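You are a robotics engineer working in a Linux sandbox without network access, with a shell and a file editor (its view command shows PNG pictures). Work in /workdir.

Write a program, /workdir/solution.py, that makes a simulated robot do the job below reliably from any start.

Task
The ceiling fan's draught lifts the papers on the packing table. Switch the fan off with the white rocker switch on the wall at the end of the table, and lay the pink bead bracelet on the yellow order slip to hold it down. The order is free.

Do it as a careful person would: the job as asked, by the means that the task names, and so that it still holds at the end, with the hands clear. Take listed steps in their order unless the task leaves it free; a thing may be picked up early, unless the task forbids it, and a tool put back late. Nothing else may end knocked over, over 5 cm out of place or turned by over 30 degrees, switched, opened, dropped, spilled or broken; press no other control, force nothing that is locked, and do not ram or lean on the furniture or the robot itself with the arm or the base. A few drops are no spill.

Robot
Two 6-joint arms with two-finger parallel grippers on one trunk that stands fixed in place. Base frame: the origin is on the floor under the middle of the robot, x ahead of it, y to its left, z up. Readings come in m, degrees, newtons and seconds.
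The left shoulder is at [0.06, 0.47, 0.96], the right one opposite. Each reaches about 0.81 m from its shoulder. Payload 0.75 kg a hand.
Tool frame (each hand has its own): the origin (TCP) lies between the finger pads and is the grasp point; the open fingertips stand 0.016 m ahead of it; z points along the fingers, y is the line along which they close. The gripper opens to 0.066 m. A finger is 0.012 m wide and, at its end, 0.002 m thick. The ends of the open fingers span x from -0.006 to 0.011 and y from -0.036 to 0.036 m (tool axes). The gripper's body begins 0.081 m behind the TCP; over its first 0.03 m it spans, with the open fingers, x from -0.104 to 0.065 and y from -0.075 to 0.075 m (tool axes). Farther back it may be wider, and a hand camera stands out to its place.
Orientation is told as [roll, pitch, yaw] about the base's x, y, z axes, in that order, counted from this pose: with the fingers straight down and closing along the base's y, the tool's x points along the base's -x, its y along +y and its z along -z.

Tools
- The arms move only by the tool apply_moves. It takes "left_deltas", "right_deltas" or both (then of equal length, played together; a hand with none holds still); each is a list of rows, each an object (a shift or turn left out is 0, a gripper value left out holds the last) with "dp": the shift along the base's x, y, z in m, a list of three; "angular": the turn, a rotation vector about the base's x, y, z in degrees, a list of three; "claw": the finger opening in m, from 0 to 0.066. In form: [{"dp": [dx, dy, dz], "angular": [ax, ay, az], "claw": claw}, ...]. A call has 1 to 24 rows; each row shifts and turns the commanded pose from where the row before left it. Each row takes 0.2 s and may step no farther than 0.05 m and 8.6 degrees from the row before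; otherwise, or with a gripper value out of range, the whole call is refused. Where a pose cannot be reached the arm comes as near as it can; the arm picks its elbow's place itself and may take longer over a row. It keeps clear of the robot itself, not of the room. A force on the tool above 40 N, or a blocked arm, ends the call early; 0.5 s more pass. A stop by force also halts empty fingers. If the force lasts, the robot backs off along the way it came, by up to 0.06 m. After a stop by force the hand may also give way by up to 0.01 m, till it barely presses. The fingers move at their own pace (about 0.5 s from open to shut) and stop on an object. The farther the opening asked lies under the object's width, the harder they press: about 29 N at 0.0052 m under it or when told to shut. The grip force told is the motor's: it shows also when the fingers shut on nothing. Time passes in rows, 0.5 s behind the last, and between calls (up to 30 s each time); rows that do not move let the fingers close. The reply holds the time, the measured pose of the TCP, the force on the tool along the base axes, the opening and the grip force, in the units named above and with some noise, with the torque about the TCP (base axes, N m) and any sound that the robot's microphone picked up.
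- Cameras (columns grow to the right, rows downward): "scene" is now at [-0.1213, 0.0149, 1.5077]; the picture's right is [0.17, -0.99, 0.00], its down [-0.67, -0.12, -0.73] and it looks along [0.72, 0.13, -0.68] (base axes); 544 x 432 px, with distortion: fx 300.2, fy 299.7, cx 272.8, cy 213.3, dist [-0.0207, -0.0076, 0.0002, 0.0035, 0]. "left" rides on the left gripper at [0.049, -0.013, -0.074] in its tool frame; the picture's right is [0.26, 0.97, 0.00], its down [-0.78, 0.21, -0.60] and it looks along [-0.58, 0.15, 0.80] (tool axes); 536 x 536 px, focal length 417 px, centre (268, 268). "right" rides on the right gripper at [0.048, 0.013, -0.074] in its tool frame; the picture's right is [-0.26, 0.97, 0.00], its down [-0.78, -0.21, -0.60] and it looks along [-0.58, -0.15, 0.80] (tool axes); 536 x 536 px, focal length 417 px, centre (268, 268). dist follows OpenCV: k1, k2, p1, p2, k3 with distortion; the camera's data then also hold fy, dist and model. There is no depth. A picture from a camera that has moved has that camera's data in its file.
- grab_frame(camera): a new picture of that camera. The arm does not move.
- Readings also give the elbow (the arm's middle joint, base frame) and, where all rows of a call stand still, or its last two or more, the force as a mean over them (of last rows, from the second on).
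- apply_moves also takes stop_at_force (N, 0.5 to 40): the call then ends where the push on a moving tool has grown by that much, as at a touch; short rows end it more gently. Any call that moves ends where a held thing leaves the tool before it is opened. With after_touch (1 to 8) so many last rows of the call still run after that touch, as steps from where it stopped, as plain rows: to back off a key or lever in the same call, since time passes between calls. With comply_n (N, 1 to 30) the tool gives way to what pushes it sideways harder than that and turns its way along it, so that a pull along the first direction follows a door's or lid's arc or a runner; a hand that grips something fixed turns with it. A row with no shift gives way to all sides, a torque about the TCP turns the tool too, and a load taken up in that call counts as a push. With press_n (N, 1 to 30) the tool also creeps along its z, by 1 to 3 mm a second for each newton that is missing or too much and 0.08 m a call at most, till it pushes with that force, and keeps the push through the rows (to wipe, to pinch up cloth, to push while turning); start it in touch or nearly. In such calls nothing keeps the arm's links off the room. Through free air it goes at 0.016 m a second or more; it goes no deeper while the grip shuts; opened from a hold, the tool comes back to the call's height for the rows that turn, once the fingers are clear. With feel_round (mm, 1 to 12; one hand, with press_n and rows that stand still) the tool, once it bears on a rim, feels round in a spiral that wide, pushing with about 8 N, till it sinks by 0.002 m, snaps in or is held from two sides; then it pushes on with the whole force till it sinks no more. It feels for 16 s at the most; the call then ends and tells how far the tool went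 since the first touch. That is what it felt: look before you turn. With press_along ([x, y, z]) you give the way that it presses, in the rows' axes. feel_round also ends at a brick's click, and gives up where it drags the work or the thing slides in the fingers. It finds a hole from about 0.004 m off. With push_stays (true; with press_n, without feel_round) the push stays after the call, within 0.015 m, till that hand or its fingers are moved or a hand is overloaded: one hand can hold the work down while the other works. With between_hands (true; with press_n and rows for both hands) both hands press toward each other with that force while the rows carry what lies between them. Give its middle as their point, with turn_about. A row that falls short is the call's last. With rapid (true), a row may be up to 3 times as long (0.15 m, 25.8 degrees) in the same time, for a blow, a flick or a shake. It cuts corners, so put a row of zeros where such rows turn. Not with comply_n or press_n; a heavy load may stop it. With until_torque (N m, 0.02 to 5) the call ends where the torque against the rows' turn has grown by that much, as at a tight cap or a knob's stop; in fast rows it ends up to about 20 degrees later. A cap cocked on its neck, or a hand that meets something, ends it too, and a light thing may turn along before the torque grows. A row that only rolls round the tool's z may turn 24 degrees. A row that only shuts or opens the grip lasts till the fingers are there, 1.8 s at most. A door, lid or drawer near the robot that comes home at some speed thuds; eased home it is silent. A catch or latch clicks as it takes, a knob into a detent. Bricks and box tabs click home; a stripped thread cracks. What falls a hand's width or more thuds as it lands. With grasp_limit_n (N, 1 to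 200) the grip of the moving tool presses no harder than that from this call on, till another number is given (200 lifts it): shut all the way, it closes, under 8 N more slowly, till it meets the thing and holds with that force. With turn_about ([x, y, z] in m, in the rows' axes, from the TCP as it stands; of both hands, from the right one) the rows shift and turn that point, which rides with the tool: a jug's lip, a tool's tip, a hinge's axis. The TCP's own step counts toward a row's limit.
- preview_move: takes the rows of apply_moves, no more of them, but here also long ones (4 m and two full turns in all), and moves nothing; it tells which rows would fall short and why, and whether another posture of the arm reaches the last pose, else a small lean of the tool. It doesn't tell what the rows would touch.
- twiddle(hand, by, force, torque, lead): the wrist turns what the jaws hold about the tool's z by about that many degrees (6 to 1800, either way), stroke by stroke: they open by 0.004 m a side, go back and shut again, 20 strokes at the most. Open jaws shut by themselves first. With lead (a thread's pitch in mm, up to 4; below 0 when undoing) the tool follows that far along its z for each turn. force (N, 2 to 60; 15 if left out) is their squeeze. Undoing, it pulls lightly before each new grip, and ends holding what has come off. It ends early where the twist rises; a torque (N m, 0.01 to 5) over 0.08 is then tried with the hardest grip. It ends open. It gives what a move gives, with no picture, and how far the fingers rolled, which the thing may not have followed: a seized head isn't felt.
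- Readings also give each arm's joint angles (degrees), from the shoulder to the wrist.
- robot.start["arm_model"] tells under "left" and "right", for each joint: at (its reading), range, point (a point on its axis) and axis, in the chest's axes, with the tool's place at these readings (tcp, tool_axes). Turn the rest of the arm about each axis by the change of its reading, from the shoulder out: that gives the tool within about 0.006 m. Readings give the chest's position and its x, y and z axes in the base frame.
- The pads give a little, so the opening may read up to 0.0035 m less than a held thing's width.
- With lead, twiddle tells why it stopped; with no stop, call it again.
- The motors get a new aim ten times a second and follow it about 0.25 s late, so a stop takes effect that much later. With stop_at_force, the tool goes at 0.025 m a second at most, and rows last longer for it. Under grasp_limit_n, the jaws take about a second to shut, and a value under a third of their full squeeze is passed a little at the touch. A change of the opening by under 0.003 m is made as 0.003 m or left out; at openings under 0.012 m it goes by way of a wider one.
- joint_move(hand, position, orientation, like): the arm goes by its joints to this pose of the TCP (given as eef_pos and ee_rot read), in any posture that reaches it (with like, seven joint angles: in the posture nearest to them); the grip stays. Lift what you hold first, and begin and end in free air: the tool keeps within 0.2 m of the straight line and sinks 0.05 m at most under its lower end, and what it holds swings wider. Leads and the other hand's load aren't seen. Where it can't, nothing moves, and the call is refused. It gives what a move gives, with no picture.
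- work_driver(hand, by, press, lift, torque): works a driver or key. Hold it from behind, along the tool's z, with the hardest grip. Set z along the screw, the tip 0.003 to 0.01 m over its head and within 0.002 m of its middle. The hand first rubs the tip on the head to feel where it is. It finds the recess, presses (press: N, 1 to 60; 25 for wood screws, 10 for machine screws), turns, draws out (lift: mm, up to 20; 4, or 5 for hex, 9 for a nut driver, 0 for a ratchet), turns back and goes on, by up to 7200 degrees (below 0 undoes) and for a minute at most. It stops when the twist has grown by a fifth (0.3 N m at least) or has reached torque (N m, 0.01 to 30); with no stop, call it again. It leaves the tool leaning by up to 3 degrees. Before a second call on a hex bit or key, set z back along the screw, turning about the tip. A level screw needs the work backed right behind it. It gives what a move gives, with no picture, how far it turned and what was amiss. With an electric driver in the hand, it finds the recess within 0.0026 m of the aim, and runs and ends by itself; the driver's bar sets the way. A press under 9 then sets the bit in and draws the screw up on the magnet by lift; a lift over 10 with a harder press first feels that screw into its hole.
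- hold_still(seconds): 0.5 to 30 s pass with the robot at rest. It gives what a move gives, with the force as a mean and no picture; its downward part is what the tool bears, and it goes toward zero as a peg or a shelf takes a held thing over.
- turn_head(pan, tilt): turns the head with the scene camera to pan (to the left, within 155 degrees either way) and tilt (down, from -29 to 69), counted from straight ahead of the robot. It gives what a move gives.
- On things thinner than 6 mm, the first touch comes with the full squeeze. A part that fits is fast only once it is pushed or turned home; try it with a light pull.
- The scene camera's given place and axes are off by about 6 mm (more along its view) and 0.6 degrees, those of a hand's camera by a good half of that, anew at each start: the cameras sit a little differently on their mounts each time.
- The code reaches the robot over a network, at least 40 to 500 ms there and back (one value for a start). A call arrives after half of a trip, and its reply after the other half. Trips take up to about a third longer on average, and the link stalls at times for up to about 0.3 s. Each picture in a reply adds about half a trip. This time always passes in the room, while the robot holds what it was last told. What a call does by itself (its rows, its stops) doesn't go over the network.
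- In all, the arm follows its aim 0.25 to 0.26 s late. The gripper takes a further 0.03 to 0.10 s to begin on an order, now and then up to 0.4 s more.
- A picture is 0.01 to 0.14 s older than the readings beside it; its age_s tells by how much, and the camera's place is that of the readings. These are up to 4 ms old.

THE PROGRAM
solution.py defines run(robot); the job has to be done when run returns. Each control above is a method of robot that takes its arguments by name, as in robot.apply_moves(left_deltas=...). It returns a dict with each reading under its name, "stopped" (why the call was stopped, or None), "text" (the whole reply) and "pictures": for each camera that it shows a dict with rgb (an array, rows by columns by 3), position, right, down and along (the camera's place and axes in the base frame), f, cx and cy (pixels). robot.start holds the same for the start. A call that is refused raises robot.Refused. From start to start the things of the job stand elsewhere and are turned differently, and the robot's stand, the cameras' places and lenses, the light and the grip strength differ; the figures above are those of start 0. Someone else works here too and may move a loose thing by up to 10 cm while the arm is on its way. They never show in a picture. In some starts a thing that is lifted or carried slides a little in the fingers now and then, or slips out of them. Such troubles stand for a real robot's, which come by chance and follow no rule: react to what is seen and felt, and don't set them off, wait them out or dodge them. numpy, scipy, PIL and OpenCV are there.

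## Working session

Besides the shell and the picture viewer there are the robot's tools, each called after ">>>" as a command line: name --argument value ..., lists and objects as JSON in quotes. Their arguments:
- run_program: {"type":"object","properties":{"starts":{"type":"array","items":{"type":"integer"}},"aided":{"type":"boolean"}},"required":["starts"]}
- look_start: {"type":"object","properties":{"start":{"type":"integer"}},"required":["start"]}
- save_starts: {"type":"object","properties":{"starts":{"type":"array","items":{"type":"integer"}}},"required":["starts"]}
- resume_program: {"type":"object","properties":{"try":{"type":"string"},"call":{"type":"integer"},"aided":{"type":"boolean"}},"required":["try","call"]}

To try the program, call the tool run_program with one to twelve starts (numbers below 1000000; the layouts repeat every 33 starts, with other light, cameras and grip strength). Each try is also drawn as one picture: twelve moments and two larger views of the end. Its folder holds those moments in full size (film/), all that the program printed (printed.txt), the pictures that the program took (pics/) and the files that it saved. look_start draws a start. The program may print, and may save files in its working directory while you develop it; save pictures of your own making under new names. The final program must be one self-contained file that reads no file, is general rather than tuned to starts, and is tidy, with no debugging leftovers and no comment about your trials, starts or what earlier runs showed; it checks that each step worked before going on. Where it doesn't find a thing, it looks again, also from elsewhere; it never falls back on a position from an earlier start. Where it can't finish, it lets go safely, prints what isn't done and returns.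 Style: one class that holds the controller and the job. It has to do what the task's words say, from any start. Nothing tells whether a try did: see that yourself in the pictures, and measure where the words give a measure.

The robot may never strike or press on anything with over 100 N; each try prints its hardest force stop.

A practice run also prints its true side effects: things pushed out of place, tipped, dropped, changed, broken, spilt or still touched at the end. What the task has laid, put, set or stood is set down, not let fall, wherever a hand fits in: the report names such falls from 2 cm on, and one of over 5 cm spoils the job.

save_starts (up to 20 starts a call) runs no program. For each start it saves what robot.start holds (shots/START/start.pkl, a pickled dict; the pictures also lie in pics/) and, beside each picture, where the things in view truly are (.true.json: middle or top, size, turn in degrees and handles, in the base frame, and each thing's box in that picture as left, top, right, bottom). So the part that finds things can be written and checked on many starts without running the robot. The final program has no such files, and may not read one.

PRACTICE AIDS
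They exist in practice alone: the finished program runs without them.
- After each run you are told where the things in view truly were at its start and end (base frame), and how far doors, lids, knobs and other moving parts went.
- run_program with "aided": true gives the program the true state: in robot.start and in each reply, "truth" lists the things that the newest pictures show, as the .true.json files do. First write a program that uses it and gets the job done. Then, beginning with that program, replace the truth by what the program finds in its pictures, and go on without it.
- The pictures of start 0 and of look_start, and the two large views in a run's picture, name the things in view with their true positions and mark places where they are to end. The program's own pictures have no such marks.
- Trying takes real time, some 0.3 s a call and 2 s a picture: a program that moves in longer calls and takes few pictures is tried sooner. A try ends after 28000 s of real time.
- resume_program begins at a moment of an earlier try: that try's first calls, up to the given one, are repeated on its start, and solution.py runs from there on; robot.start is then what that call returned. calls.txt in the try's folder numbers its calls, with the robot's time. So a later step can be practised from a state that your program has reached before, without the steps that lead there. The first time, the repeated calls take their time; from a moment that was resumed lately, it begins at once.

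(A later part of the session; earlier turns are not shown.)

View /workdir/dev/m.png

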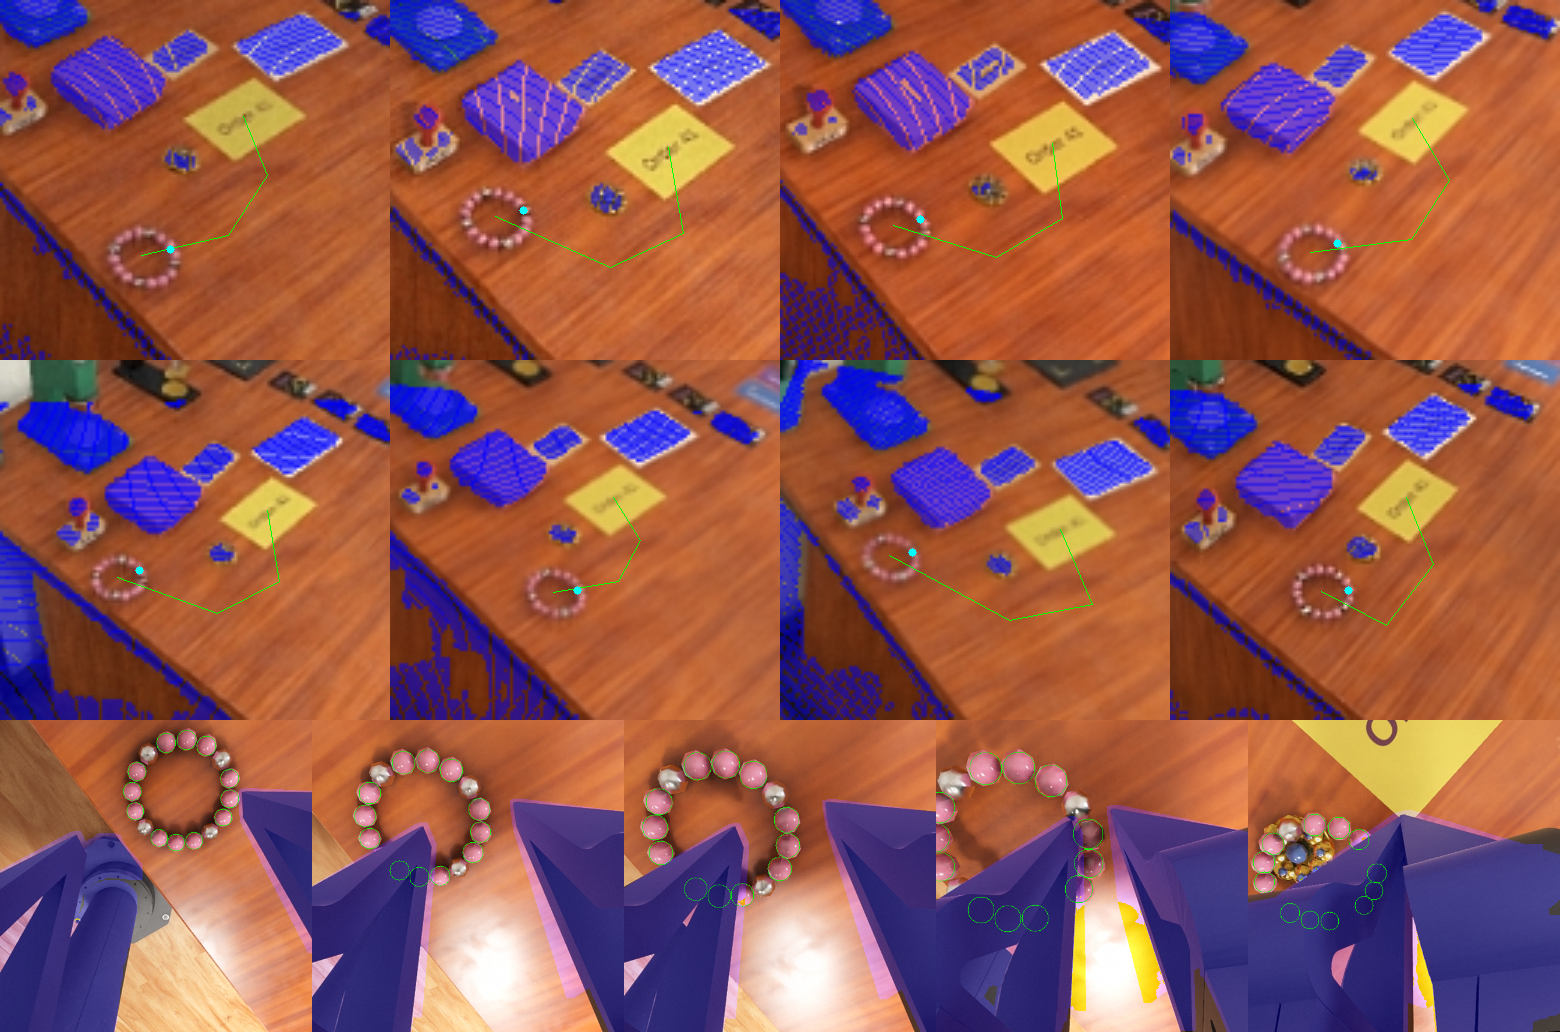

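```bash
cd /workdir; cat dev/main.py
```

```text
"""Switch the ceiling fan off and lay the pink bead bracelet on the yellow order slip.

The head's camera finds the things. The hands' cameras, calibrated on their own fingertips, guide
the last centimetres. The left hand presses the rocker and the right hand carries the bracelet.
Lengths are in metres and angles in radians, in the base frame unless a name says otherwise.
"""
import cv2
import numpy as np
from scipy import ndimage
from scipy.optimize import least_squares
from scipy.spatial.transform import Rotation

UP = np.array([0.0, 0.0, 1.0])

# The things.
TABLE_HEIGHT = 0.75
RING_RADIUS = 0.031  # to the middles of the beads
BEAD_RADIUS = 0.006
BEAD_ANGLES = np.radians(22.5 * np.arange(16))
PINK_ANGLES = BEAD_ANGLES[np.arange(16) % 4 > 0]  # every fourth bead is silver
SLIP_SIZE = np.array([0.12, 0.08])
PLATE_SIZE = np.array([0.07, 0.114])
ROCKER_SIZE = np.array([0.032, 0.064])
ROCKER_RISE = 0.004
SCREW_SPACING = 0.092

# The hand, in tool axes.
FINGERS_DOWN = np.diag([-1.0, 1.0, -1.0])
TIP = np.array([0.0025, 0.0, 0.017])  # midway between the ends of the fingers
TIP_WIDTH = 0.01
TIP_CORNERS = np.array([[0.0072, -0.0334, 0.017], [0.0072, 0.0334, 0.017]])  # fingers wide open
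FINGER_HULL = np.array([[0.0072, 0.0, 0.017], [-0.0028, 0.0, 0.017], [0.0072, 0.002, 0.017],
                        [0.018, 0.0, -0.045], [-0.014, 0.0, -0.045], [0.018, 0.03, -0.045]])
WRIST_TO_TIP = 0.217
OPEN, ASTRIDE, SHUT = 0.066, 0.034, 0.0

# The arm. Friction leaves a joint this far from its command after turning down and after turning up.
JOINT_LAG = np.radians([[0.2, 2.6, 0.0, -0.1, 0.2, 0.4, 0.3], [-0.2, 0.1, 0.0, -1.1, -0.2, -0.4, -0.3]])
TABLE_REACH = 0.575  # from shoulder to wrist
PRESS_REACH = 0.555


# ---------------------------------------------------------------- geometry

def unit(v):
    return v / np.linalg.norm(v, axis=-1, keepdims=True)


def limited(v, length):
    return v * length / max(np.linalg.norm(v), length)


def heading(angle):
    """Level unit vectors at these angles from the base's x."""
    return np.stack([np.cos(angle), np.sin(angle), np.zeros_like(angle)], axis=-1)


def bearing(v):
    return np.arctan2(v[..., 1], v[..., 0])


def wrapped(angle):
    return (angle + np.pi) % (2 * np.pi) - np.pi


def turned(rotation_vector):
    return Rotation.from_rotvec(rotation_vector).as_matrix()


def turn_between(axes, new_axes):
    return Rotation.from_matrix(new_axes @ axes.T).as_rotvec()


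def tool_axes(attitude):
    """Axes of a tool with this yaw and pitch; its fingers always close along a level line."""
    yaw, pitch = attitude
    return Rotation.from_euler("yz", [pitch, yaw]).as_matrix() @ FINGERS_DOWN


def arm_chain(start, hand):
    """The arm's model in the base frame."""
    model, chest = start["arm_model"][hand], np.array(start["chest axes"])
    return {"at": np.radians(model["at"]), "axis": model["axis"] @ chest,
            "point": model["point"] @ chest + start["chest position"],
            "tcp": model["tcp"] @ chest + start["chest position"], "tool": (model["tool_axes"] @ chest).T}


def arm_pose(chain, joints):
    """Place and axes of the TCP at these joint angles, and the Jacobian."""
    turn, shift, axes, points = np.eye(3), np.zeros(3), [], []
    steps = turned(chain["axis"] * (joints - chain["at"])[:, None])
    for axis, point, step in zip(chain["axis"], chain["point"], steps):
        axes.append(turn @ axis)
        points.append(turn @ point + shift)
        turn, shift = turn @ step, shift + turn @ (point - step @ point)
    position = turn @ chain["tcp"] + shift
    return position, turn @ chain["tool"], np.hstack([np.cross(axes, position - points), axes]).T


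def arm_joints(chain, position, axes, joints):
    """The joint angles close to `joints` that give this pose of the TCP."""
    for _ in range(6):
        at, at_axes, jacobian = arm_pose(chain, joints)
        miss = np.concatenate([position - at, turn_between(at_axes, axes)])
        joints = joints + limited(jacobian.T @ np.linalg.solve(jacobian @ jacobian.T + 1e-4 * np.eye(6), miss), 0.5)
    return joints


# ---------------------------------------------------------------- cameras

def camera_axes(picture):
    return np.column_stack([picture["right"], picture["down"], picture["along"]])


def lens(picture):
    f, fy, dist = picture["f"], picture.get("fy") or picture["f"], picture.get("dist")
    matrix = np.array([[f, 0, picture["cx"]], [0, fy, picture["cy"]], [0, 0, 1.0]])
    return matrix, np.zeros(5) if dist is None else np.asarray(dist, float)


def project(picture, points):
    """Pixels of points; those out of view land outside the picture."""
    matrix, (k1, k2, p1, p2, k3) = lens(picture)
    local = (points - picture["position"]) @ camera_axes(picture)
    depth = np.maximum(local[..., 2], 1e-6)
    x, y = np.clip(local[..., 0] / depth, -20, 20), np.clip(local[..., 1] / depth, -20, 20)
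    r2 = np.minimum(x * x + y * y, 2.5)
    radial = 1 + r2 * (k1 + r2 * (k2 + r2 * k3))
    bent_x = x * radial + 2 * p1 * x * y + p2 * (r2 + 2 * x * x)
    bent_y = y * radial + 2 * p2 * x * y + p1 * (r2 + 2 * y * y)
    return np.stack([bent_x, bent_y], axis=-1) * np.diag(matrix)[:2] + matrix[:2, 2]


def rays(picture, pixels):
    flat = cv2.undistortPoints(np.ascontiguousarray(pixels, float).reshape(-1, 1, 2), *lens(picture))[:, 0]
    return unit(np.column_stack([flat, np.ones(len(flat))]) @ camera_axes(picture).T)


def sample(image, pixels):
    """Image values at an array of pixels, zero outside the image."""
    table = pixels.astype(np.float32).reshape(-1, pixels.shape[-2], 2)
    return cv2.remap(image.astype(np.float32), table, None, cv2.INTER_LINEAR).reshape(pixels.shape[:-1])


def level_grid(middle, half_width, step):
    offsets = np.arange(-half_width, half_width + step / 2, step)
    x, y = np.meshgrid(offsets, offsets)
    return middle + np.stack([x, y, np.zeros_like(x)], axis=-1)


def peak(score):
    return np.unravel_index(score.argmax(), score.shape)


def tip_corners(picture, expected):
    """Pixels of the leading corners of the open black fingertips, each close to an expected pixel."""
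    red = cv2.GaussianBlur(picture["rgb"][..., 0], (0, 0), 1)
    corners = []
    for col, row in expected.astype(int):
        window = red[row - 60:row + 60, col - 60:col + 60]
        dark = cv2.threshold(window, 0, 1, cv2.THRESH_BINARY_INV + cv2.THRESH_OTSU)[1]
        labels, _ = ndimage.label(cv2.morphologyEx(dark, cv2.MORPH_OPEN, np.ones((2, 2))))
        finger = np.argwhere(labels == np.bincount(labels.ravel(), dark.ravel()).argmax())[:, ::-1]
        lead = finger @ [0.75 * np.sign(picture["cx"] - col), -1]
        corners.append(finger[lead.argmax()] + [col - 60, row - 60])
    return np.array(corners)


def past_fingers(picture, position, axes, gap):
    """1 where a hand's camera sees the room, 0 on and beside its fingers."""
    black = cv2.GaussianBlur(picture["rgb"], (0, 0), 2).max(axis=2) < 70
    hidden = cv2.morphologyEx(black.astype(np.uint8), cv2.MORPH_OPEN, np.ones((15, 15)))
    for side in (-1, 1):
        finger = (FINGER_HULL + [0, gap / 2, 0]) * [1, side, 1]
        pixels = project(picture, position + finger @ axes.T).astype(np.int32)
        cv2.fillConvexPoly(hidden, cv2.convexHull(pixels), 1)
    return 1 - cv2.dilate(hidden, np.ones((13, 13))).astype(np.float32)


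def fit_outline(picture, image, outline, middle, axes, searches, contrast, firmness=0.1):
    """Pose at which a thing's outline lies on edges where `image` falls outward.

    outline(middle, axes) gives points, tangents and outward directions. Each of `searches` is one
    round that looks so far to both sides. `firmness` resists turning away from the given axes.
    Returns the middle, the axes and the share of the outline that lies on an edge.
    """
    eye = picture["position"]

    def pose(change):  # millimetres and degrees
        return middle + change[:3] / 1000, axes @ turned(np.radians(change[3:]))

    def misses(change, found, sight):
        points, tangents, _ = outline(*pose(change))
        planes = unit(np.cross(points[found] - eye, tangents[found]))
        return np.concatenate([(planes * sight).sum(axis=1) * picture["f"], change[:3] * 0.02, change[3:] * firmness])

    change, share = np.zeros(6), 0.0
    for search in searches:
        points, _, outward = outline(*pose(change))
        half_pixel = np.linalg.norm(points - eye, axis=1).mean() / picture["f"] / 2
        offsets = np.arange(-search, search, half_pixel)
        pixels = project(picture, points[:, None] + offsets[:, None] * outward[:, None])
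        fall = -ndimage.gaussian_filter1d(sample(image, pixels), 2.5, order=1, mode="nearest")
        fall *= ndimage.minimum_filter1d(sample(picture["seen"], pixels), 15) > 0.99
        found = np.flatnonzero(fall.max(axis=1) > contrast / 10)
        if len(found) < 12:
            return middle, axes, 0.0
        sight = rays(picture, pixels[found, fall.argmax(axis=1)[found]])
        fit = least_squares(misses, change, loss="soft_l1", args=(found, sight), max_nfev=25)
        change, share = fit.x, np.sum(np.abs(fit.fun[:len(found)]) < 2.5) / len(points)
    return *pose(change), share


# ---------------------------------------------------------------- colours

def ramp(value, zero_at, one_at):
    return np.clip((value - zero_at) / (one_at - zero_at), 0, 1)


def channels(picture):
    return cv2.split(cv2.GaussianBlur(picture["rgb"].astype(np.float32), (0, 0), 0.6) + 1)


def warm_hue(picture):
    """Hue from red (0) to yellow (1), which shade and glare leave alone, and saturation."""
    red, green, blue = channels(picture)
    return (green - blue) / np.maximum(red - blue, 10), 1 - blue / red


def pinkness(picture):
    red, green, blue = channels(picture)
    toward_purple = (blue - green) / np.maximum(red - green, 10)
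    return ramp(toward_purple, -0.25, 0.1) * ramp(1 - green / red, 0.08, 0.18) * ramp(red, 65, 100)


def yellowness(picture):
    hue, saturation = warm_hue(picture)
    return ramp(hue, 0.56, 0.68) * ramp(hue, 1.4, 1.2) * ramp(saturation, 0.3, 0.45)


def woodiness(picture):
    hue, saturation = warm_hue(picture)
    return ramp(hue, 0.05, 0.15) * ramp(hue, 0.55, 0.45) * ramp(saturation, 0.15, 0.3)


def log_grey(picture):
    return np.log(picture["rgb"].astype(np.float32).mean(axis=2) + 8)


# ---------------------------------------------------------------- the things on the table

def find_ring(picture, near, half_width, step=0.002):
    """Middle and score (0 to 1) of the best ring of pink beads on the level of `near`."""
    border = round(0.05 / step)
    grid = level_grid(near, half_width + border * step, step)
    pink = sample(pinkness(picture) * picture["seen"], project(picture, grid))
    size = len(pink) - 2 * border

    def shifted(radius, angle):
        col, row = np.round(heading(angle)[:2] * radius / step).astype(int) + border
        return pink[row:row + size, col:col + size]

    angles = np.radians(np.arange(0, 360, 12))
    score = np.zeros((size, size), np.float32)
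    for angle in angles:
        beside = np.maximum(shifted(RING_RADIUS - 0.014, angle), shifted(RING_RADIUS + 0.014, angle))
        score += (shifted(RING_RADIUS, angle) - beside) / len(angles)
    row, col = peak(cv2.GaussianBlur(score, (0, 0), 0.7))
    return grid[row + border, col + border], score[row, col]


def fit_ring(picture, middle):
    """Middle, axes (x through a silver bead) and seen share of the ring that is close to `middle`."""
    round_bead = np.radians([side + turn for side in (0, 180) for turn in range(-54, 55, 18)])[:, None, None]

    def outline(centre, axes):
        spokes = heading(PINK_ANGLES) @ axes.T
        beads = centre + RING_RADIUS * spokes
        sight = unit(beads - picture["position"])
        across = unit(np.cross(sight, np.cross(axes[:, 2], spokes)))
        outward = np.cos(round_bead) * across + np.sin(round_bead) * np.cross(sight, across)
        return [part.reshape(-1, 3) for part in (beads + BEAD_RADIUS * outward, np.cross(sight, outward), outward)]

    pink = pinkness(picture)
    turns = np.radians(np.arange(0, 90, 2.5))
    cover = sample(pink, project(picture, middle + RING_RADIUS * heading(turns[:, None] + PINK_ANGLES)))
    turn = turns[ndimage.gaussian_filter1d(cover.sum(axis=1), 3, mode="wrap").argmax()]
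    return fit_outline(picture, pink, outline, middle, turned(turn * UP), (0.006, 0.004, 0.002, 0.002), 0.4)


def find_slip(picture, near, half_width, step):
    """Middle, bearing of the long side and seen share of the slip on the level of `near`.

    The slip covers all the yellow and none of the wood. Where it is partly hidden and that leaves
    a choice, the place closest to `near` is taken.
    """
    grid = level_grid(near, half_width, step)
    pixels = project(picture, grid)
    yellow = sample(yellowness(picture) * picture["seen"], pixels)
    wood = sample(woodiness(picture) * picture["seen"], pixels)
    window = level_grid(np.zeros(3), round(0.09 / step) * step, step)
    farness = 0.05 * np.linalg.norm(grid - near, axis=-1)

    def match(angle):
        outside = (np.abs(window @ turned(angle * UP))[..., :2] - SLIP_SIZE / 2).max(axis=-1)
        sheet = ramp(outside, step / 2, -step / 2)
        margin = (outside > step) & (outside < 0.012)
        share = cv2.filter2D(yellow, -1, sheet - margin) - cv2.filter2D(wood, -1, sheet)
        score = share / sheet.sum() - farness
        return score.max(), angle, grid[peak(score)]

    def best(angles):
        return max(map(match, angles), key=lambda found: found[0])

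    _, angle, _ = best(np.radians(np.arange(0, 180, 10)))
    share, angle, middle = best(angle + np.radians(np.arange(-6, 7, 2)))
    return middle, angle, share


def find_clutter(picture, ring, slip, slip_angle, step=0.004):
    """Points around the ring and the slip where the picture shows something else than the table top."""
    grid = level_grid((ring + slip) / 2, np.linalg.norm(ring - slip) / 2 + 0.2, step)
    pixels = project(picture, grid)
    wood, red = sample(woodiness(picture), pixels) > 0.5, sample(channels(picture)[0], pixels)
    from_ring = np.linalg.norm((grid - ring)[..., :2], axis=-1)
    bare = wood & (red > 0.6 * np.median(red[from_ring < 0.08]))
    on_ring = np.abs(from_ring - RING_RADIUS) < 2 * BEAD_RADIUS
    on_slip = (np.abs((grid - slip) @ turned(slip_angle * UP))[..., :2] < SLIP_SIZE / 2 + 0.006).all(axis=-1)
    return grid[ndimage.binary_opening(~(bare | on_ring | on_slip), np.ones((2, 2)))]


def clearance(points, clutter):
    """Level distance from each point to the nearest clutter."""
    apart = points[:, None, :2] - clutter[None, :, :2]
    return np.sqrt((apart ** 2).sum(axis=-1).min(axis=1, initial=1.0))


def plan_route(ring, slip, clutter):
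    """Two corners, relative to the ring, of a short way to the slip that stays over bare table."""
    line = (slip - ring) * [1, 1, 0]
    left = heading(bearing(line) + np.pi / 2)
< truncated lines 343-542 >
...ows), 24):
            self.note(self.robot.apply_moves(**{f"{hand}_deltas": rows[first:first + 24]}))
            if self.reading["stopped"]:
                self.restart_from_reading(hand)
                return False
        if not touching:
            self.learn_lag(hand, was_rising)
        return True

    def shift(self, hand, offset, **options):
        return self.move(hand, self.goal[hand] + offset, **options)

    def wrist_reach(self, hand, tip, attitude):
        return np.linalg.norm(tip - WRIST_TO_TIP * tool_axes(attitude)[:, 2] - self.shoulder[hand])

    def go_home(self, hand):
        for _ in range(3):
            if self.move(hand, self.home[hand], (0, 0), OPEN):
                break

    # ------------------------------------------------------------ looking

    def look_around(self, pan, tilt):
        """A picture of the head's camera at this pan and tilt (degrees)."""
        if np.abs(np.subtract(self.reading["head pan, tilt"], (pan, tilt))).max() > 2:
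            self.note(self.robot.turn_head(pan=float(pan), tilt=float(tilt)))
        picture = dict(self.robot.grab_frame(camera="scene")["pictures"]["scene"])
        picture["seen"] = np.ones(picture["rgb"].shape[:2], np.float32)
        return picture

    def look(self, hand, calibrate=False):
        """A picture of the hand's camera, with the camera's place corrected and the fingers masked."""
        picture = dict(self.robot.grab_frame(camera=hand)["pictures"][hand])
        if calibrate:
            self.calibrate(hand, picture)
        position, axes = self.pose(hand)
        picture["position"] = picture["position"] + axes @ self.camera_shift[hand]
        picture["seen"] = past_fingers(picture, position, axes, self.gap(hand))
        return picture

    def calibrate(self, hand, picture):
        """Find where the camera really sits from how it sees the wide open fingertips."""
        position, axes = self.pose(hand)
        corners = position + TIP_CORNERS @ axes.T
        sight = rays(picture, tip_corners(picture, project(picture, corners)))
        across = np.eye(3) - sight[:, :, None] * sight[:, None, :]
        misses = (across @ (corners - picture["position"])[:, :, None]).ravel()
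        shift = np.linalg.pinv(across.reshape(6, 3)) @ misses
        misfit = np.linalg.norm(across.reshape(6, 3) @ shift - misses)
        if np.linalg.norm(shift) < 0.018 and misfit < 0.002:
            self.camera_shift[hand] = shift @ axes

    # ------------------------------------------------------------ the fan

    def search_switch(self):
        """The switch's middle and its wall's axes as the head sees them, or None."""
        for pan, tilt in ((28, 24), (10, 32), (45, 15), (20, 10), (-25, 24)):
            picture = self.look_around(pan, tilt)
            angles = room_bearing(picture) + np.radians([-180, -90, 0, 90])
            found = [(*find_switch(picture, wall_axes(angle), np.geomspace(0.55, 1.2, 16), True), wall_axes(angle))
                     for angle in angles if np.cos(angle - np.radians(pan)) > 0.45]
            middle, score, wall = max(found, key=lambda one: one[1])
            if score > 0.44:
                return middle, wall
        return None

    def search_fan(self, wall):
        """Turn the head to the fan. Gives the head's angles, the picture and the fan's box in it, or None."""
        for from_wall in (-110, -90, -140, 110, 180):
            pan = np.degrees(wrapped(bearing(wall[:, 1]) + np.radians(from_wall)))
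            view = np.clip(pan, -150, 150), -14
            picture = self.look_around(*view)
            box = find_fan(picture)
            if box:
                return view, picture, box
        return None

    def press_attitude(self, switch, wall):
        """Level fingers, turned from the wall's normal toward the arm's own line as far as the reach needs."""
        normal = bearing(wall[:, 1])
        side = np.sign(wrapped(bearing(switch - self.shoulder["left"]) - normal))
        for slant in np.radians(np.arange(12, 36)):
            attitude = normal + side * slant, -np.pi / 2
            if self.wrist_reach("left", switch, attitude) < PRESS_REACH:
                return attitude
        return None

    def inspect_switch(self, switch, wall, attitude):
        """The rocker's middle and axes as the open left hand sees them from a safe distance, or None."""
        line = tool_axes(attitude) @ self.camera_line["left"]
        for distance in (0.15, 0.2, 0.12):
            if not self.move("left", switch - distance * line, attitude, OPEN, wait=1):
                continue
            picture = self.look("left", calibrate=True)
            to_wall = (switch - picture["position"]) @ wall[:, 1]
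            middle, _ = find_switch(picture, wall, to_wall * np.geomspace(0.8, 1.25, 10), False)
            middle, axes, share = fit_switch(picture, middle, wall, 0.1)
            if share > 0.55 and np.linalg.norm(middle - switch) < 0.08:
                return middle, axes
        return None

    def press_rocker(self, rocker, axes, inward):
        """Close in on the rocker with shut fingers, push until it clicks or resists, and draw back."""
        for distance in (0.05, 0.018):
            if not self.move("left", rocker - distance * inward, claw=SHUT, step=0.02):
                break
            middle, seen_axes, share = fit_switch(self.look("left"), rocker, axes, 1.0)
            if share > 0.2 and np.linalg.norm(middle - rocker) < 0.015:
                rocker, axes = middle, seen_axes
        else:
            clicks, free_force = self.clicks, np.array(self.reading["left_ft_force"])
            for depth in np.arange(-0.002, 0.021, 0.002):
                moved = self.move("left", rocker + depth * inward, step=0.006, touching=True)
                push = (free_force - self.reading["left_ft_force"]) @ inward
                if not moved or self.clicks > clicks or push > 25:
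                    break
        self.move("left", rocker - 0.05 * inward, step=0.015)

    def switch_fan_off(self):
        """Every click toggles the fan together with its lamp, so the lamp shows whether it is off."""
        found = self.search_switch()
        attitude = found and self.press_attitude(*found)
        if not attitude:
            return False
        switch, wall = found
        fan = self.search_fan(wall)
        off = False
        for _ in range(5):
            rocker = self.inspect_switch(switch, wall, attitude)
            if not rocker:
                break
            self.press_rocker(*rocker, wall[:, 1])
            off = self.clicks % 2 == 1
            if fan:
                view, lit, box = fan
                off = dimming(lit, self.look_around(*view), box) > 0.1 or (off and self.clicks > 1)
            if off:
                break
        self.shift("left", -0.1 * tool_axes(attitude)[:, 2])
        self.go_home("left")
        return off

    # ------------------------------------------------------------ the bracelet

    def survey_table(self):
        """The middles of the ring and the slip and the clutter around them as the head sees them, or None."""
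        middle = np.array([0.55, -0.1, TABLE_HEIGHT])
        for view in ((-8, 46), (12, 50), (-30, 50), (-8, 32)):
            picture = self.look_around(*view)
            ring, ring_score = find_ring(picture, middle + BEAD_RADIUS * UP, 0.42)
            slip, slip_angle, slip_share = find_slip(picture, middle, 0.45, 0.003)
            if ring_score > 0.42 and slip_share > 0.35:
                return ring, slip, find_clutter(picture, ring, slip, slip_angle)
            self.go_home("right")
        return None

    def table_attitude(self, hand, ring, twist, side, lean):
        """Fingertips and attitude for holding the ring at its left (side 1) or right (side -1).

        `twist` is the tool's yaw from the arm's own bearing. Close to half a turn it puts the camera
        on top of the leaning hand, from where it looks straight down at the table.
        """
        tip = ring
        for _ in range(3):
            yaw = bearing(tip - self.shoulder[hand]) + twist
            tip = ring + RING_RADIUS * heading(yaw + side * np.pi / 2)
        return tip, np.array([yaw, lean])

    def plan_grip(self, hand, ring, goal, clutter):
        """Twist, side and lean with which the hand reaches both places and has room, or None."""
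        def cost(grip):
            tip, (yaw, lean) = self.table_attitude(hand, ring, *grip)
            fingers = np.array([tip + out * unit(tip - ring) + back * heading(yaw)
                                for out in (-0.018, 0.018, 0.032) for back in (0.0, 0.015)])
            return lean + ramp(clearance(fingers, clutter), 0.035, 0.0).sum()

        grips = []
        for twist in np.radians([158, 140, 122, 104, -158, -140, -122, -104]):
            for side in (1, -1):
                ends = (ring, twist), (goal, self.laying_twist(twist))
                leans = [lean for lean in np.radians(np.arange(12, 33, 2))
                         if all(self.wrist_reach(hand, *self.table_attitude(hand, *end, side, lean)) < TABLE_REACH
                                for end in ends)]
                grips += [(twist, side, lean) for lean in leans[:1]]
        return min(grips, key=cost, default=None)

    @staticmethod
    def laying_twist(twist):
        return np.copysign(np.radians(158), twist)

    @staticmethod
    def measure_ring(picture, near, half_width):
        """The ring's middle and axes in a hand's picture, or None."""
        middle, score = find_ring(picture, near, half_width)
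        if score < 0.15:
            return None
        middle, axes, share = fit_ring(picture, middle)
        return (middle, axes) if share > 0.25 and abs(middle[2] - near[2]) < 0.035 else None

    def pick_up(self, hand, ring, grip):
        """Close in on one bead, looking again at each height, and grip it. Gives the ring's middle, or None."""
        side, lean = grip[1:]
        _, attitude = self.table_attitude(hand, ring, *grip)
        line = tool_axes(attitude) @ self.camera_line[hand]
        lookout = ring + 0.08 * line / line[2]
        if not (self.move(hand, lookout + 0.06 * UP, attitude, OPEN) and self.move(hand, lookout)):
            return None
        for height, leeway in ((0.035, 0.12), (0.016, 0.015), (-0.002, 0.006)):
            found = self.measure_ring(self.look(hand), ring, 0.12)
            if not found or np.linalg.norm((found[0] - ring)[:2]) > leeway:
                return None
            ring, axes = found
            spokes = heading(BEAD_ANGLES) @ axes.T
            askew = wrapped(bearing(spokes) - side * np.pi / 2 - attitude[0])
            nearest = np.abs(askew).argmin()
            attitude = attitude + [askew[nearest], 0]
            overlap = (BEAD_RADIUS - TIP_WIDTH / 2 * np.sin(lean)) / np.cos(lean)  # with the fingers on the table
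            tip = ring + RING_RADIUS * spokes[nearest] + overlap * tool_axes(attitude)[:, 2]
            if not self.move(hand, tip + height * UP, attitude, ASTRIDE, step=0.012, touching=height < 0):
                return None
        self.shift(hand, 0, claw=SHUT, wait=3, touching=True)
        return ring if self.holds_bead(hand) else None

    def carry(self, hand, ring, grip, route, slip):
        """Carry the ring low along the route and centre it over the slip. False if it was lost on the way."""
        twist, side, lean = grip
        table, height = ring[2] - BEAD_RADIUS, self.tip(hand)[2] + 0.025
        held = (ring - self.tip(hand)) @ self.pose(hand)[1]

        def bring_over(place):
            _, attitude = self.table_attitude(hand, place, self.laying_twist(twist), side, lean)
            tip = np.append((place - tool_axes(attitude) @ held)[:2], height)
            return self.move(hand, tip, attitude, step=0.02) and self.holds_bead(hand)

        if not (self.move(hand, np.append(self.tip(hand)[:2], height), step=0.01) and self.holds_bead(hand)):
            return False
        if not all(bring_over(place) for place in [*(ring + route), slip]):
            return False
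        for _ in range(4):
            picture = self.look(hand)
            over = self.tip(hand) + self.pose(hand)[1] @ held
            found = self.measure_ring(picture, over, 0.03)
            if found:
                over = found[0]
                held = (over - self.tip(hand)) @ self.pose(hand)[1]
            slip, _, share = find_slip(picture, np.append(slip[:2], table), 0.2, 0.002)
            if share < 0.03 or np.linalg.norm((slip - over)[:2]) < 0.004:
                break
            if not bring_over(slip):
                return False
        return True

    def set_down(self, hand, height):
        """Lower the held ring till the table, at about this height of the fingertips, stops it."""
        above = np.append(self.goal[hand][:2], height + 0.01)
        moving = self.move(hand, above, step=0.008)
        for _ in range(10):
            if not moving or self.tip(hand)[2] - self.goal[hand][2] > 0.003:
                break
            moving = self.shift(hand, -0.003 * UP, touching=True)
        self.move(hand, np.append(self.goal[hand][:2], self.tip(hand)[2]), touching=True)

    def let_go(self, hand):
        """Open round the bead, rise straight up and swing aside so that the head sees the table."""
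        self.shift(hand, 0, claw=max(ASTRIDE, min(self.gap(hand), OPEN)), wait=2, touching=True)
        self.move(hand, np.append(self.goal[hand][:2], TABLE_HEIGHT + 0.14), step=0.015)
        shoulder = self.shoulder[hand]
        swing = [bearing(self.goal[hand] - shoulder), 0]
        self.move(hand, np.append(shoulder[:2] + [0.5, 0], TABLE_HEIGHT + 0.2), self.attitude[hand] - swing, OPEN)

    def lay_bracelet(self):
        self.look("right", calibrate=True)
        for tries_left in range(8, -1, -1):
            found = self.survey_table()
            if not found:
                return False
            ring, slip, clutter = found
            if np.linalg.norm((ring - slip)[:2]) < 0.013:
                return True
            grip = self.plan_grip("right", ring, slip, clutter)
            if not grip or not tries_left:
                return False
            route = plan_route(ring, slip, clutter)
            gripped = self.pick_up("right", ring, grip)
            if gripped is not None:
                height = self.tip("right")[2]
                self.carry("right", gripped, grip, route, slip + limited(gripped - ring, 0.025))
                if self.holds_bead("right"):
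                    self.set_down("right", height)
            self.let_go("right")

    def run(self):
        fan_off = self.switch_fan_off()
        laid = self.lay_bracelet()
        self.go_home("right")
        print("The fan is off." if fan_off else "Not done: the fan is not switched off.")
        print("The bracelet lies on the slip." if laid else "Not done: the bracelet is not on the slip.")


def run(robot):
    Job(robot).run()
```

```bash
cd /workdir; cat dev/spy.py; echo ------; cat dev/t6.py; echo -----; cat dev/mont.py; ls runs
```

```text
# ---- development logging
import pickle as _pk
np.set_printoptions(suppress=True, linewidth=200)
def _f(v):
    if isinstance(v, np.ndarray) and v.shape == (3,): return str((v * 1000).round(1))
    if isinstance(v, np.ndarray) and v.shape == (3, 3): return 'up' + str(np.degrees(v[:2, 2]).round(1)) + 'yaw%.0f' % np.degrees(bearing(v[:, 0]))
    if isinstance(v, np.ndarray) and v.size > 9: return f'<{v.shape}>'
    if isinstance(v, (tuple, list)): return '(' + ' '.join(map(_f, v)) + ')'
    if isinstance(v, (float, np.floating)): return '%.3f' % v
    if isinstance(v, dict): return '{}'
    return str(v)
def _wrap(fn, name):
    def g(*a, **k):
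        r = fn(*a, **k); print(name.upper(), _f(r)); return r
    return g
for _n in ('find_ring', 'fit_ring', 'find_slip', 'find_switch', 'fit_switch', 'find_fan', 'dimming', 'plan_route'): globals()[_n] = _wrap(globals()[_n], _n)
for _n in ('plan_grip', 'pick_up', 'carry', 'set_down'): setattr(Job, _n, _wrap(getattr(Job, _n), _n))
class Spy:
    def __init__(s, robot):
        s.r = robot; s.start = robot.start; s.Refused = robot.Refused; s.T = {}; s.log = []; s.last = robot.start; s.tr(robot.start); s.fmax = 0
    def tr(s, rep):
        for x in rep.get('truth') or []: s.T[x['name']] = x
    def __getattr__(s, name):
        def f(**kw):
            rep = getattr(s.r, name)(**kw); s.tr(rep)
            if name == 'grab_frame':
                c = kw['camera']; s.log.append((c, rep['pictures'][c], {k: v for k, v in s.last.items() if k not in ('pictures', 'text', 'arm_model')}, dict(s.T), dict(s.job.camera_shift)))
                print('   pic', len(s.log) - 1, c)
            elif name == 'apply_moves':
                s.last = l = rep
                h = 'left' if 'left_deltas' in kw else 'right'
                known = ('t:', 'left_', 'right_', 'chest', 'head pan', 'left joints allow', 'right joints allow', 'stops so far')
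                ex = ['!!' + x[:130] for x in l['text'].split('\n') if not x.startswith(known)]
                j = s.job; j.reading = rep; B = s.T.get('bead bracelet', {}); F = np.linalg.norm(l[h + '_ft_force']); s.fmax = max(s.fmax, F)
                print('  ', h[0], l['t'], _f(j.tip(h)), 'err', _f(j.tip(h) - j.goal[h]), 'F%.0f' % F, 'g', l[h + '_finger_gap'], l[h + '_grip_force'],
                      (B.get('centre'), B.get('tilt'), B.get('yaw')) if h == 'right' and B else s.T.get('fan wall switch', {}).get('now', ''), *ex)
            return rep
        return f
def run(robot):
    import io, contextlib
    spy = Spy(robot); j = spy.job = Job(spy); buf = io.StringIO()
    try:
        with contextlib.redirect_stdout(buf): j.run()
    finally:
        _pk.dump(spy.log, open('log.pkl', 'wb')); t = buf.getvalue(); open('trace.txt', 'w').write(t)
        L = t.splitlines()
        print('Fmax %.0f' % spy.fmax, 'picks', t.count('PICK_UP'), '|', *[x[x.index('!!'):][:75] for x in L if '!!' in x], *[x for x in L if x.startswith('DIMM')], *L[-2:])
------
import sys,os,pickle,json,time; sys.path.insert(0,'dev')
from main import *
np.set_printoptions(precision=2,suppress=True,linewidth=200)
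o=[];ims=[]
for s in sorted(map(int,os.listdir('shots'))):
    d=pickle.load(open(f'shots/{s}/start.pkl','rb'));p=d['pictures']['scene'];p['seen']=np.ones(p['rgb'].shape[:2],np.float32)
    T={x['name']:x for x in json.load(open(f'shots/{s}/pics/000_scene.true.json'))['things']}
    t=time.process_time()
    c,sc=find_ring(p,np.array([.55,-.1,.756]),.42);sl,a,sh=find_slip(p,np.array([.55,-.1,.75]),.45,.003)
    cl=find_clutter(p,c,sl,a);rt=plan_route(c,sl,cl)
    class R: start=d
    j=Job(R);g=j.plan_grip('right',c,sl,cl);t=time.process_time()-t
    if g is None: print('nogrip',s,c,sl,T['order slip']['centre'],sc,sh);g=(2.7,1,.6)
    j.calibrate('right',d['pictures']['right'])
    if s in(0,2,13,14,16,18,12,6):
        im=p['rgb'].copy()
        for q in project(p,cl).astype(int):
            if 0<=q[0]<544 and 0<=q[1]<432: im[q[1],q[0]]=im[q[1],q[0]]//2+[0,0,127]
        u=project(p,(c+sl)/2).astype(int);im=cv2.resize(im[u[1]-60:u[1]+60,u[0]-65:u[0]+65],None,fx=3,fy=3)
        P=lambda x:((project(p,np.array(x))-u+[65,60])*3).astype(np.int32)
        cv2.polylines(im,[P([c,*(c+rt),sl])],False,(0,255,0));cv2.circle(im,tuple(map(int,P(j.table_attitude('right',c,*g)[0]))),4,(0,255,255),-1);ims.append(im)
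    for n in('bead bracelet','order slip'):
        x0,y0,x1,y1=T[n]['box'];p['seen'][y0-2:y1+3,x0-2:x1+3]=0
    o.append([s,*(c-T['bead bracelet']['centre'])[:2]*1000,*(sl-T['order slip']['centre']-c+T['bead bracelet']['centre'])[:2]*1000,sc,find_ring(p,np.array([.55,-.1,.756]),.42)[1],sh,find_slip(p,np.array([.55,-.1,.75]),.45,.003)[2],np.degrees(a),np.degrees(g[2]),t,np.linalg.norm(j.camera_shift['right'])*1000])
o=np.array(o);print(o.mean(0),o.std(0),o.min(0),o.max(0),sep='\n')
cv2.imwrite('dev/m.png',np.vstack([np.hstack(ims[:4]),np.hstack(ims[4:])])[:,:,::-1])
-----
import sys,cv2,numpy as np
# mont.py out cols size files...
out,cols,size=sys.argv[1],int(sys.argv[2]),int(sys.argv[3]);ims=[]
for f in sys.argv[4:]:
    im=cv2.imread(f);k=size/max(im.shape[:2]);im=cv2.resize(im,None,fx=k,fy=k,interpolation=cv2.INTER_AREA)
    c=np.zeros((size,size,3),np.uint8);c[:im.shape[0],:im.shape[1]]=im[:size,:size]
    p=f.split('/');cv2.putText(c,(p[-3][4:] if len(p)>2 else '')+' '+p[-1][:-4],(3,14),0,.45,(0,255,0),1);ims.append(c)
while len(ims)%cols: ims.append(np.zeros_like(ims[0]))
cv2.imwrite(out,np.vstack([np.hstack(ims[k:k+cols]) for k in range(0,len(ims),cols)]))
002_start0
003_start0
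006_start1
007_start1
```

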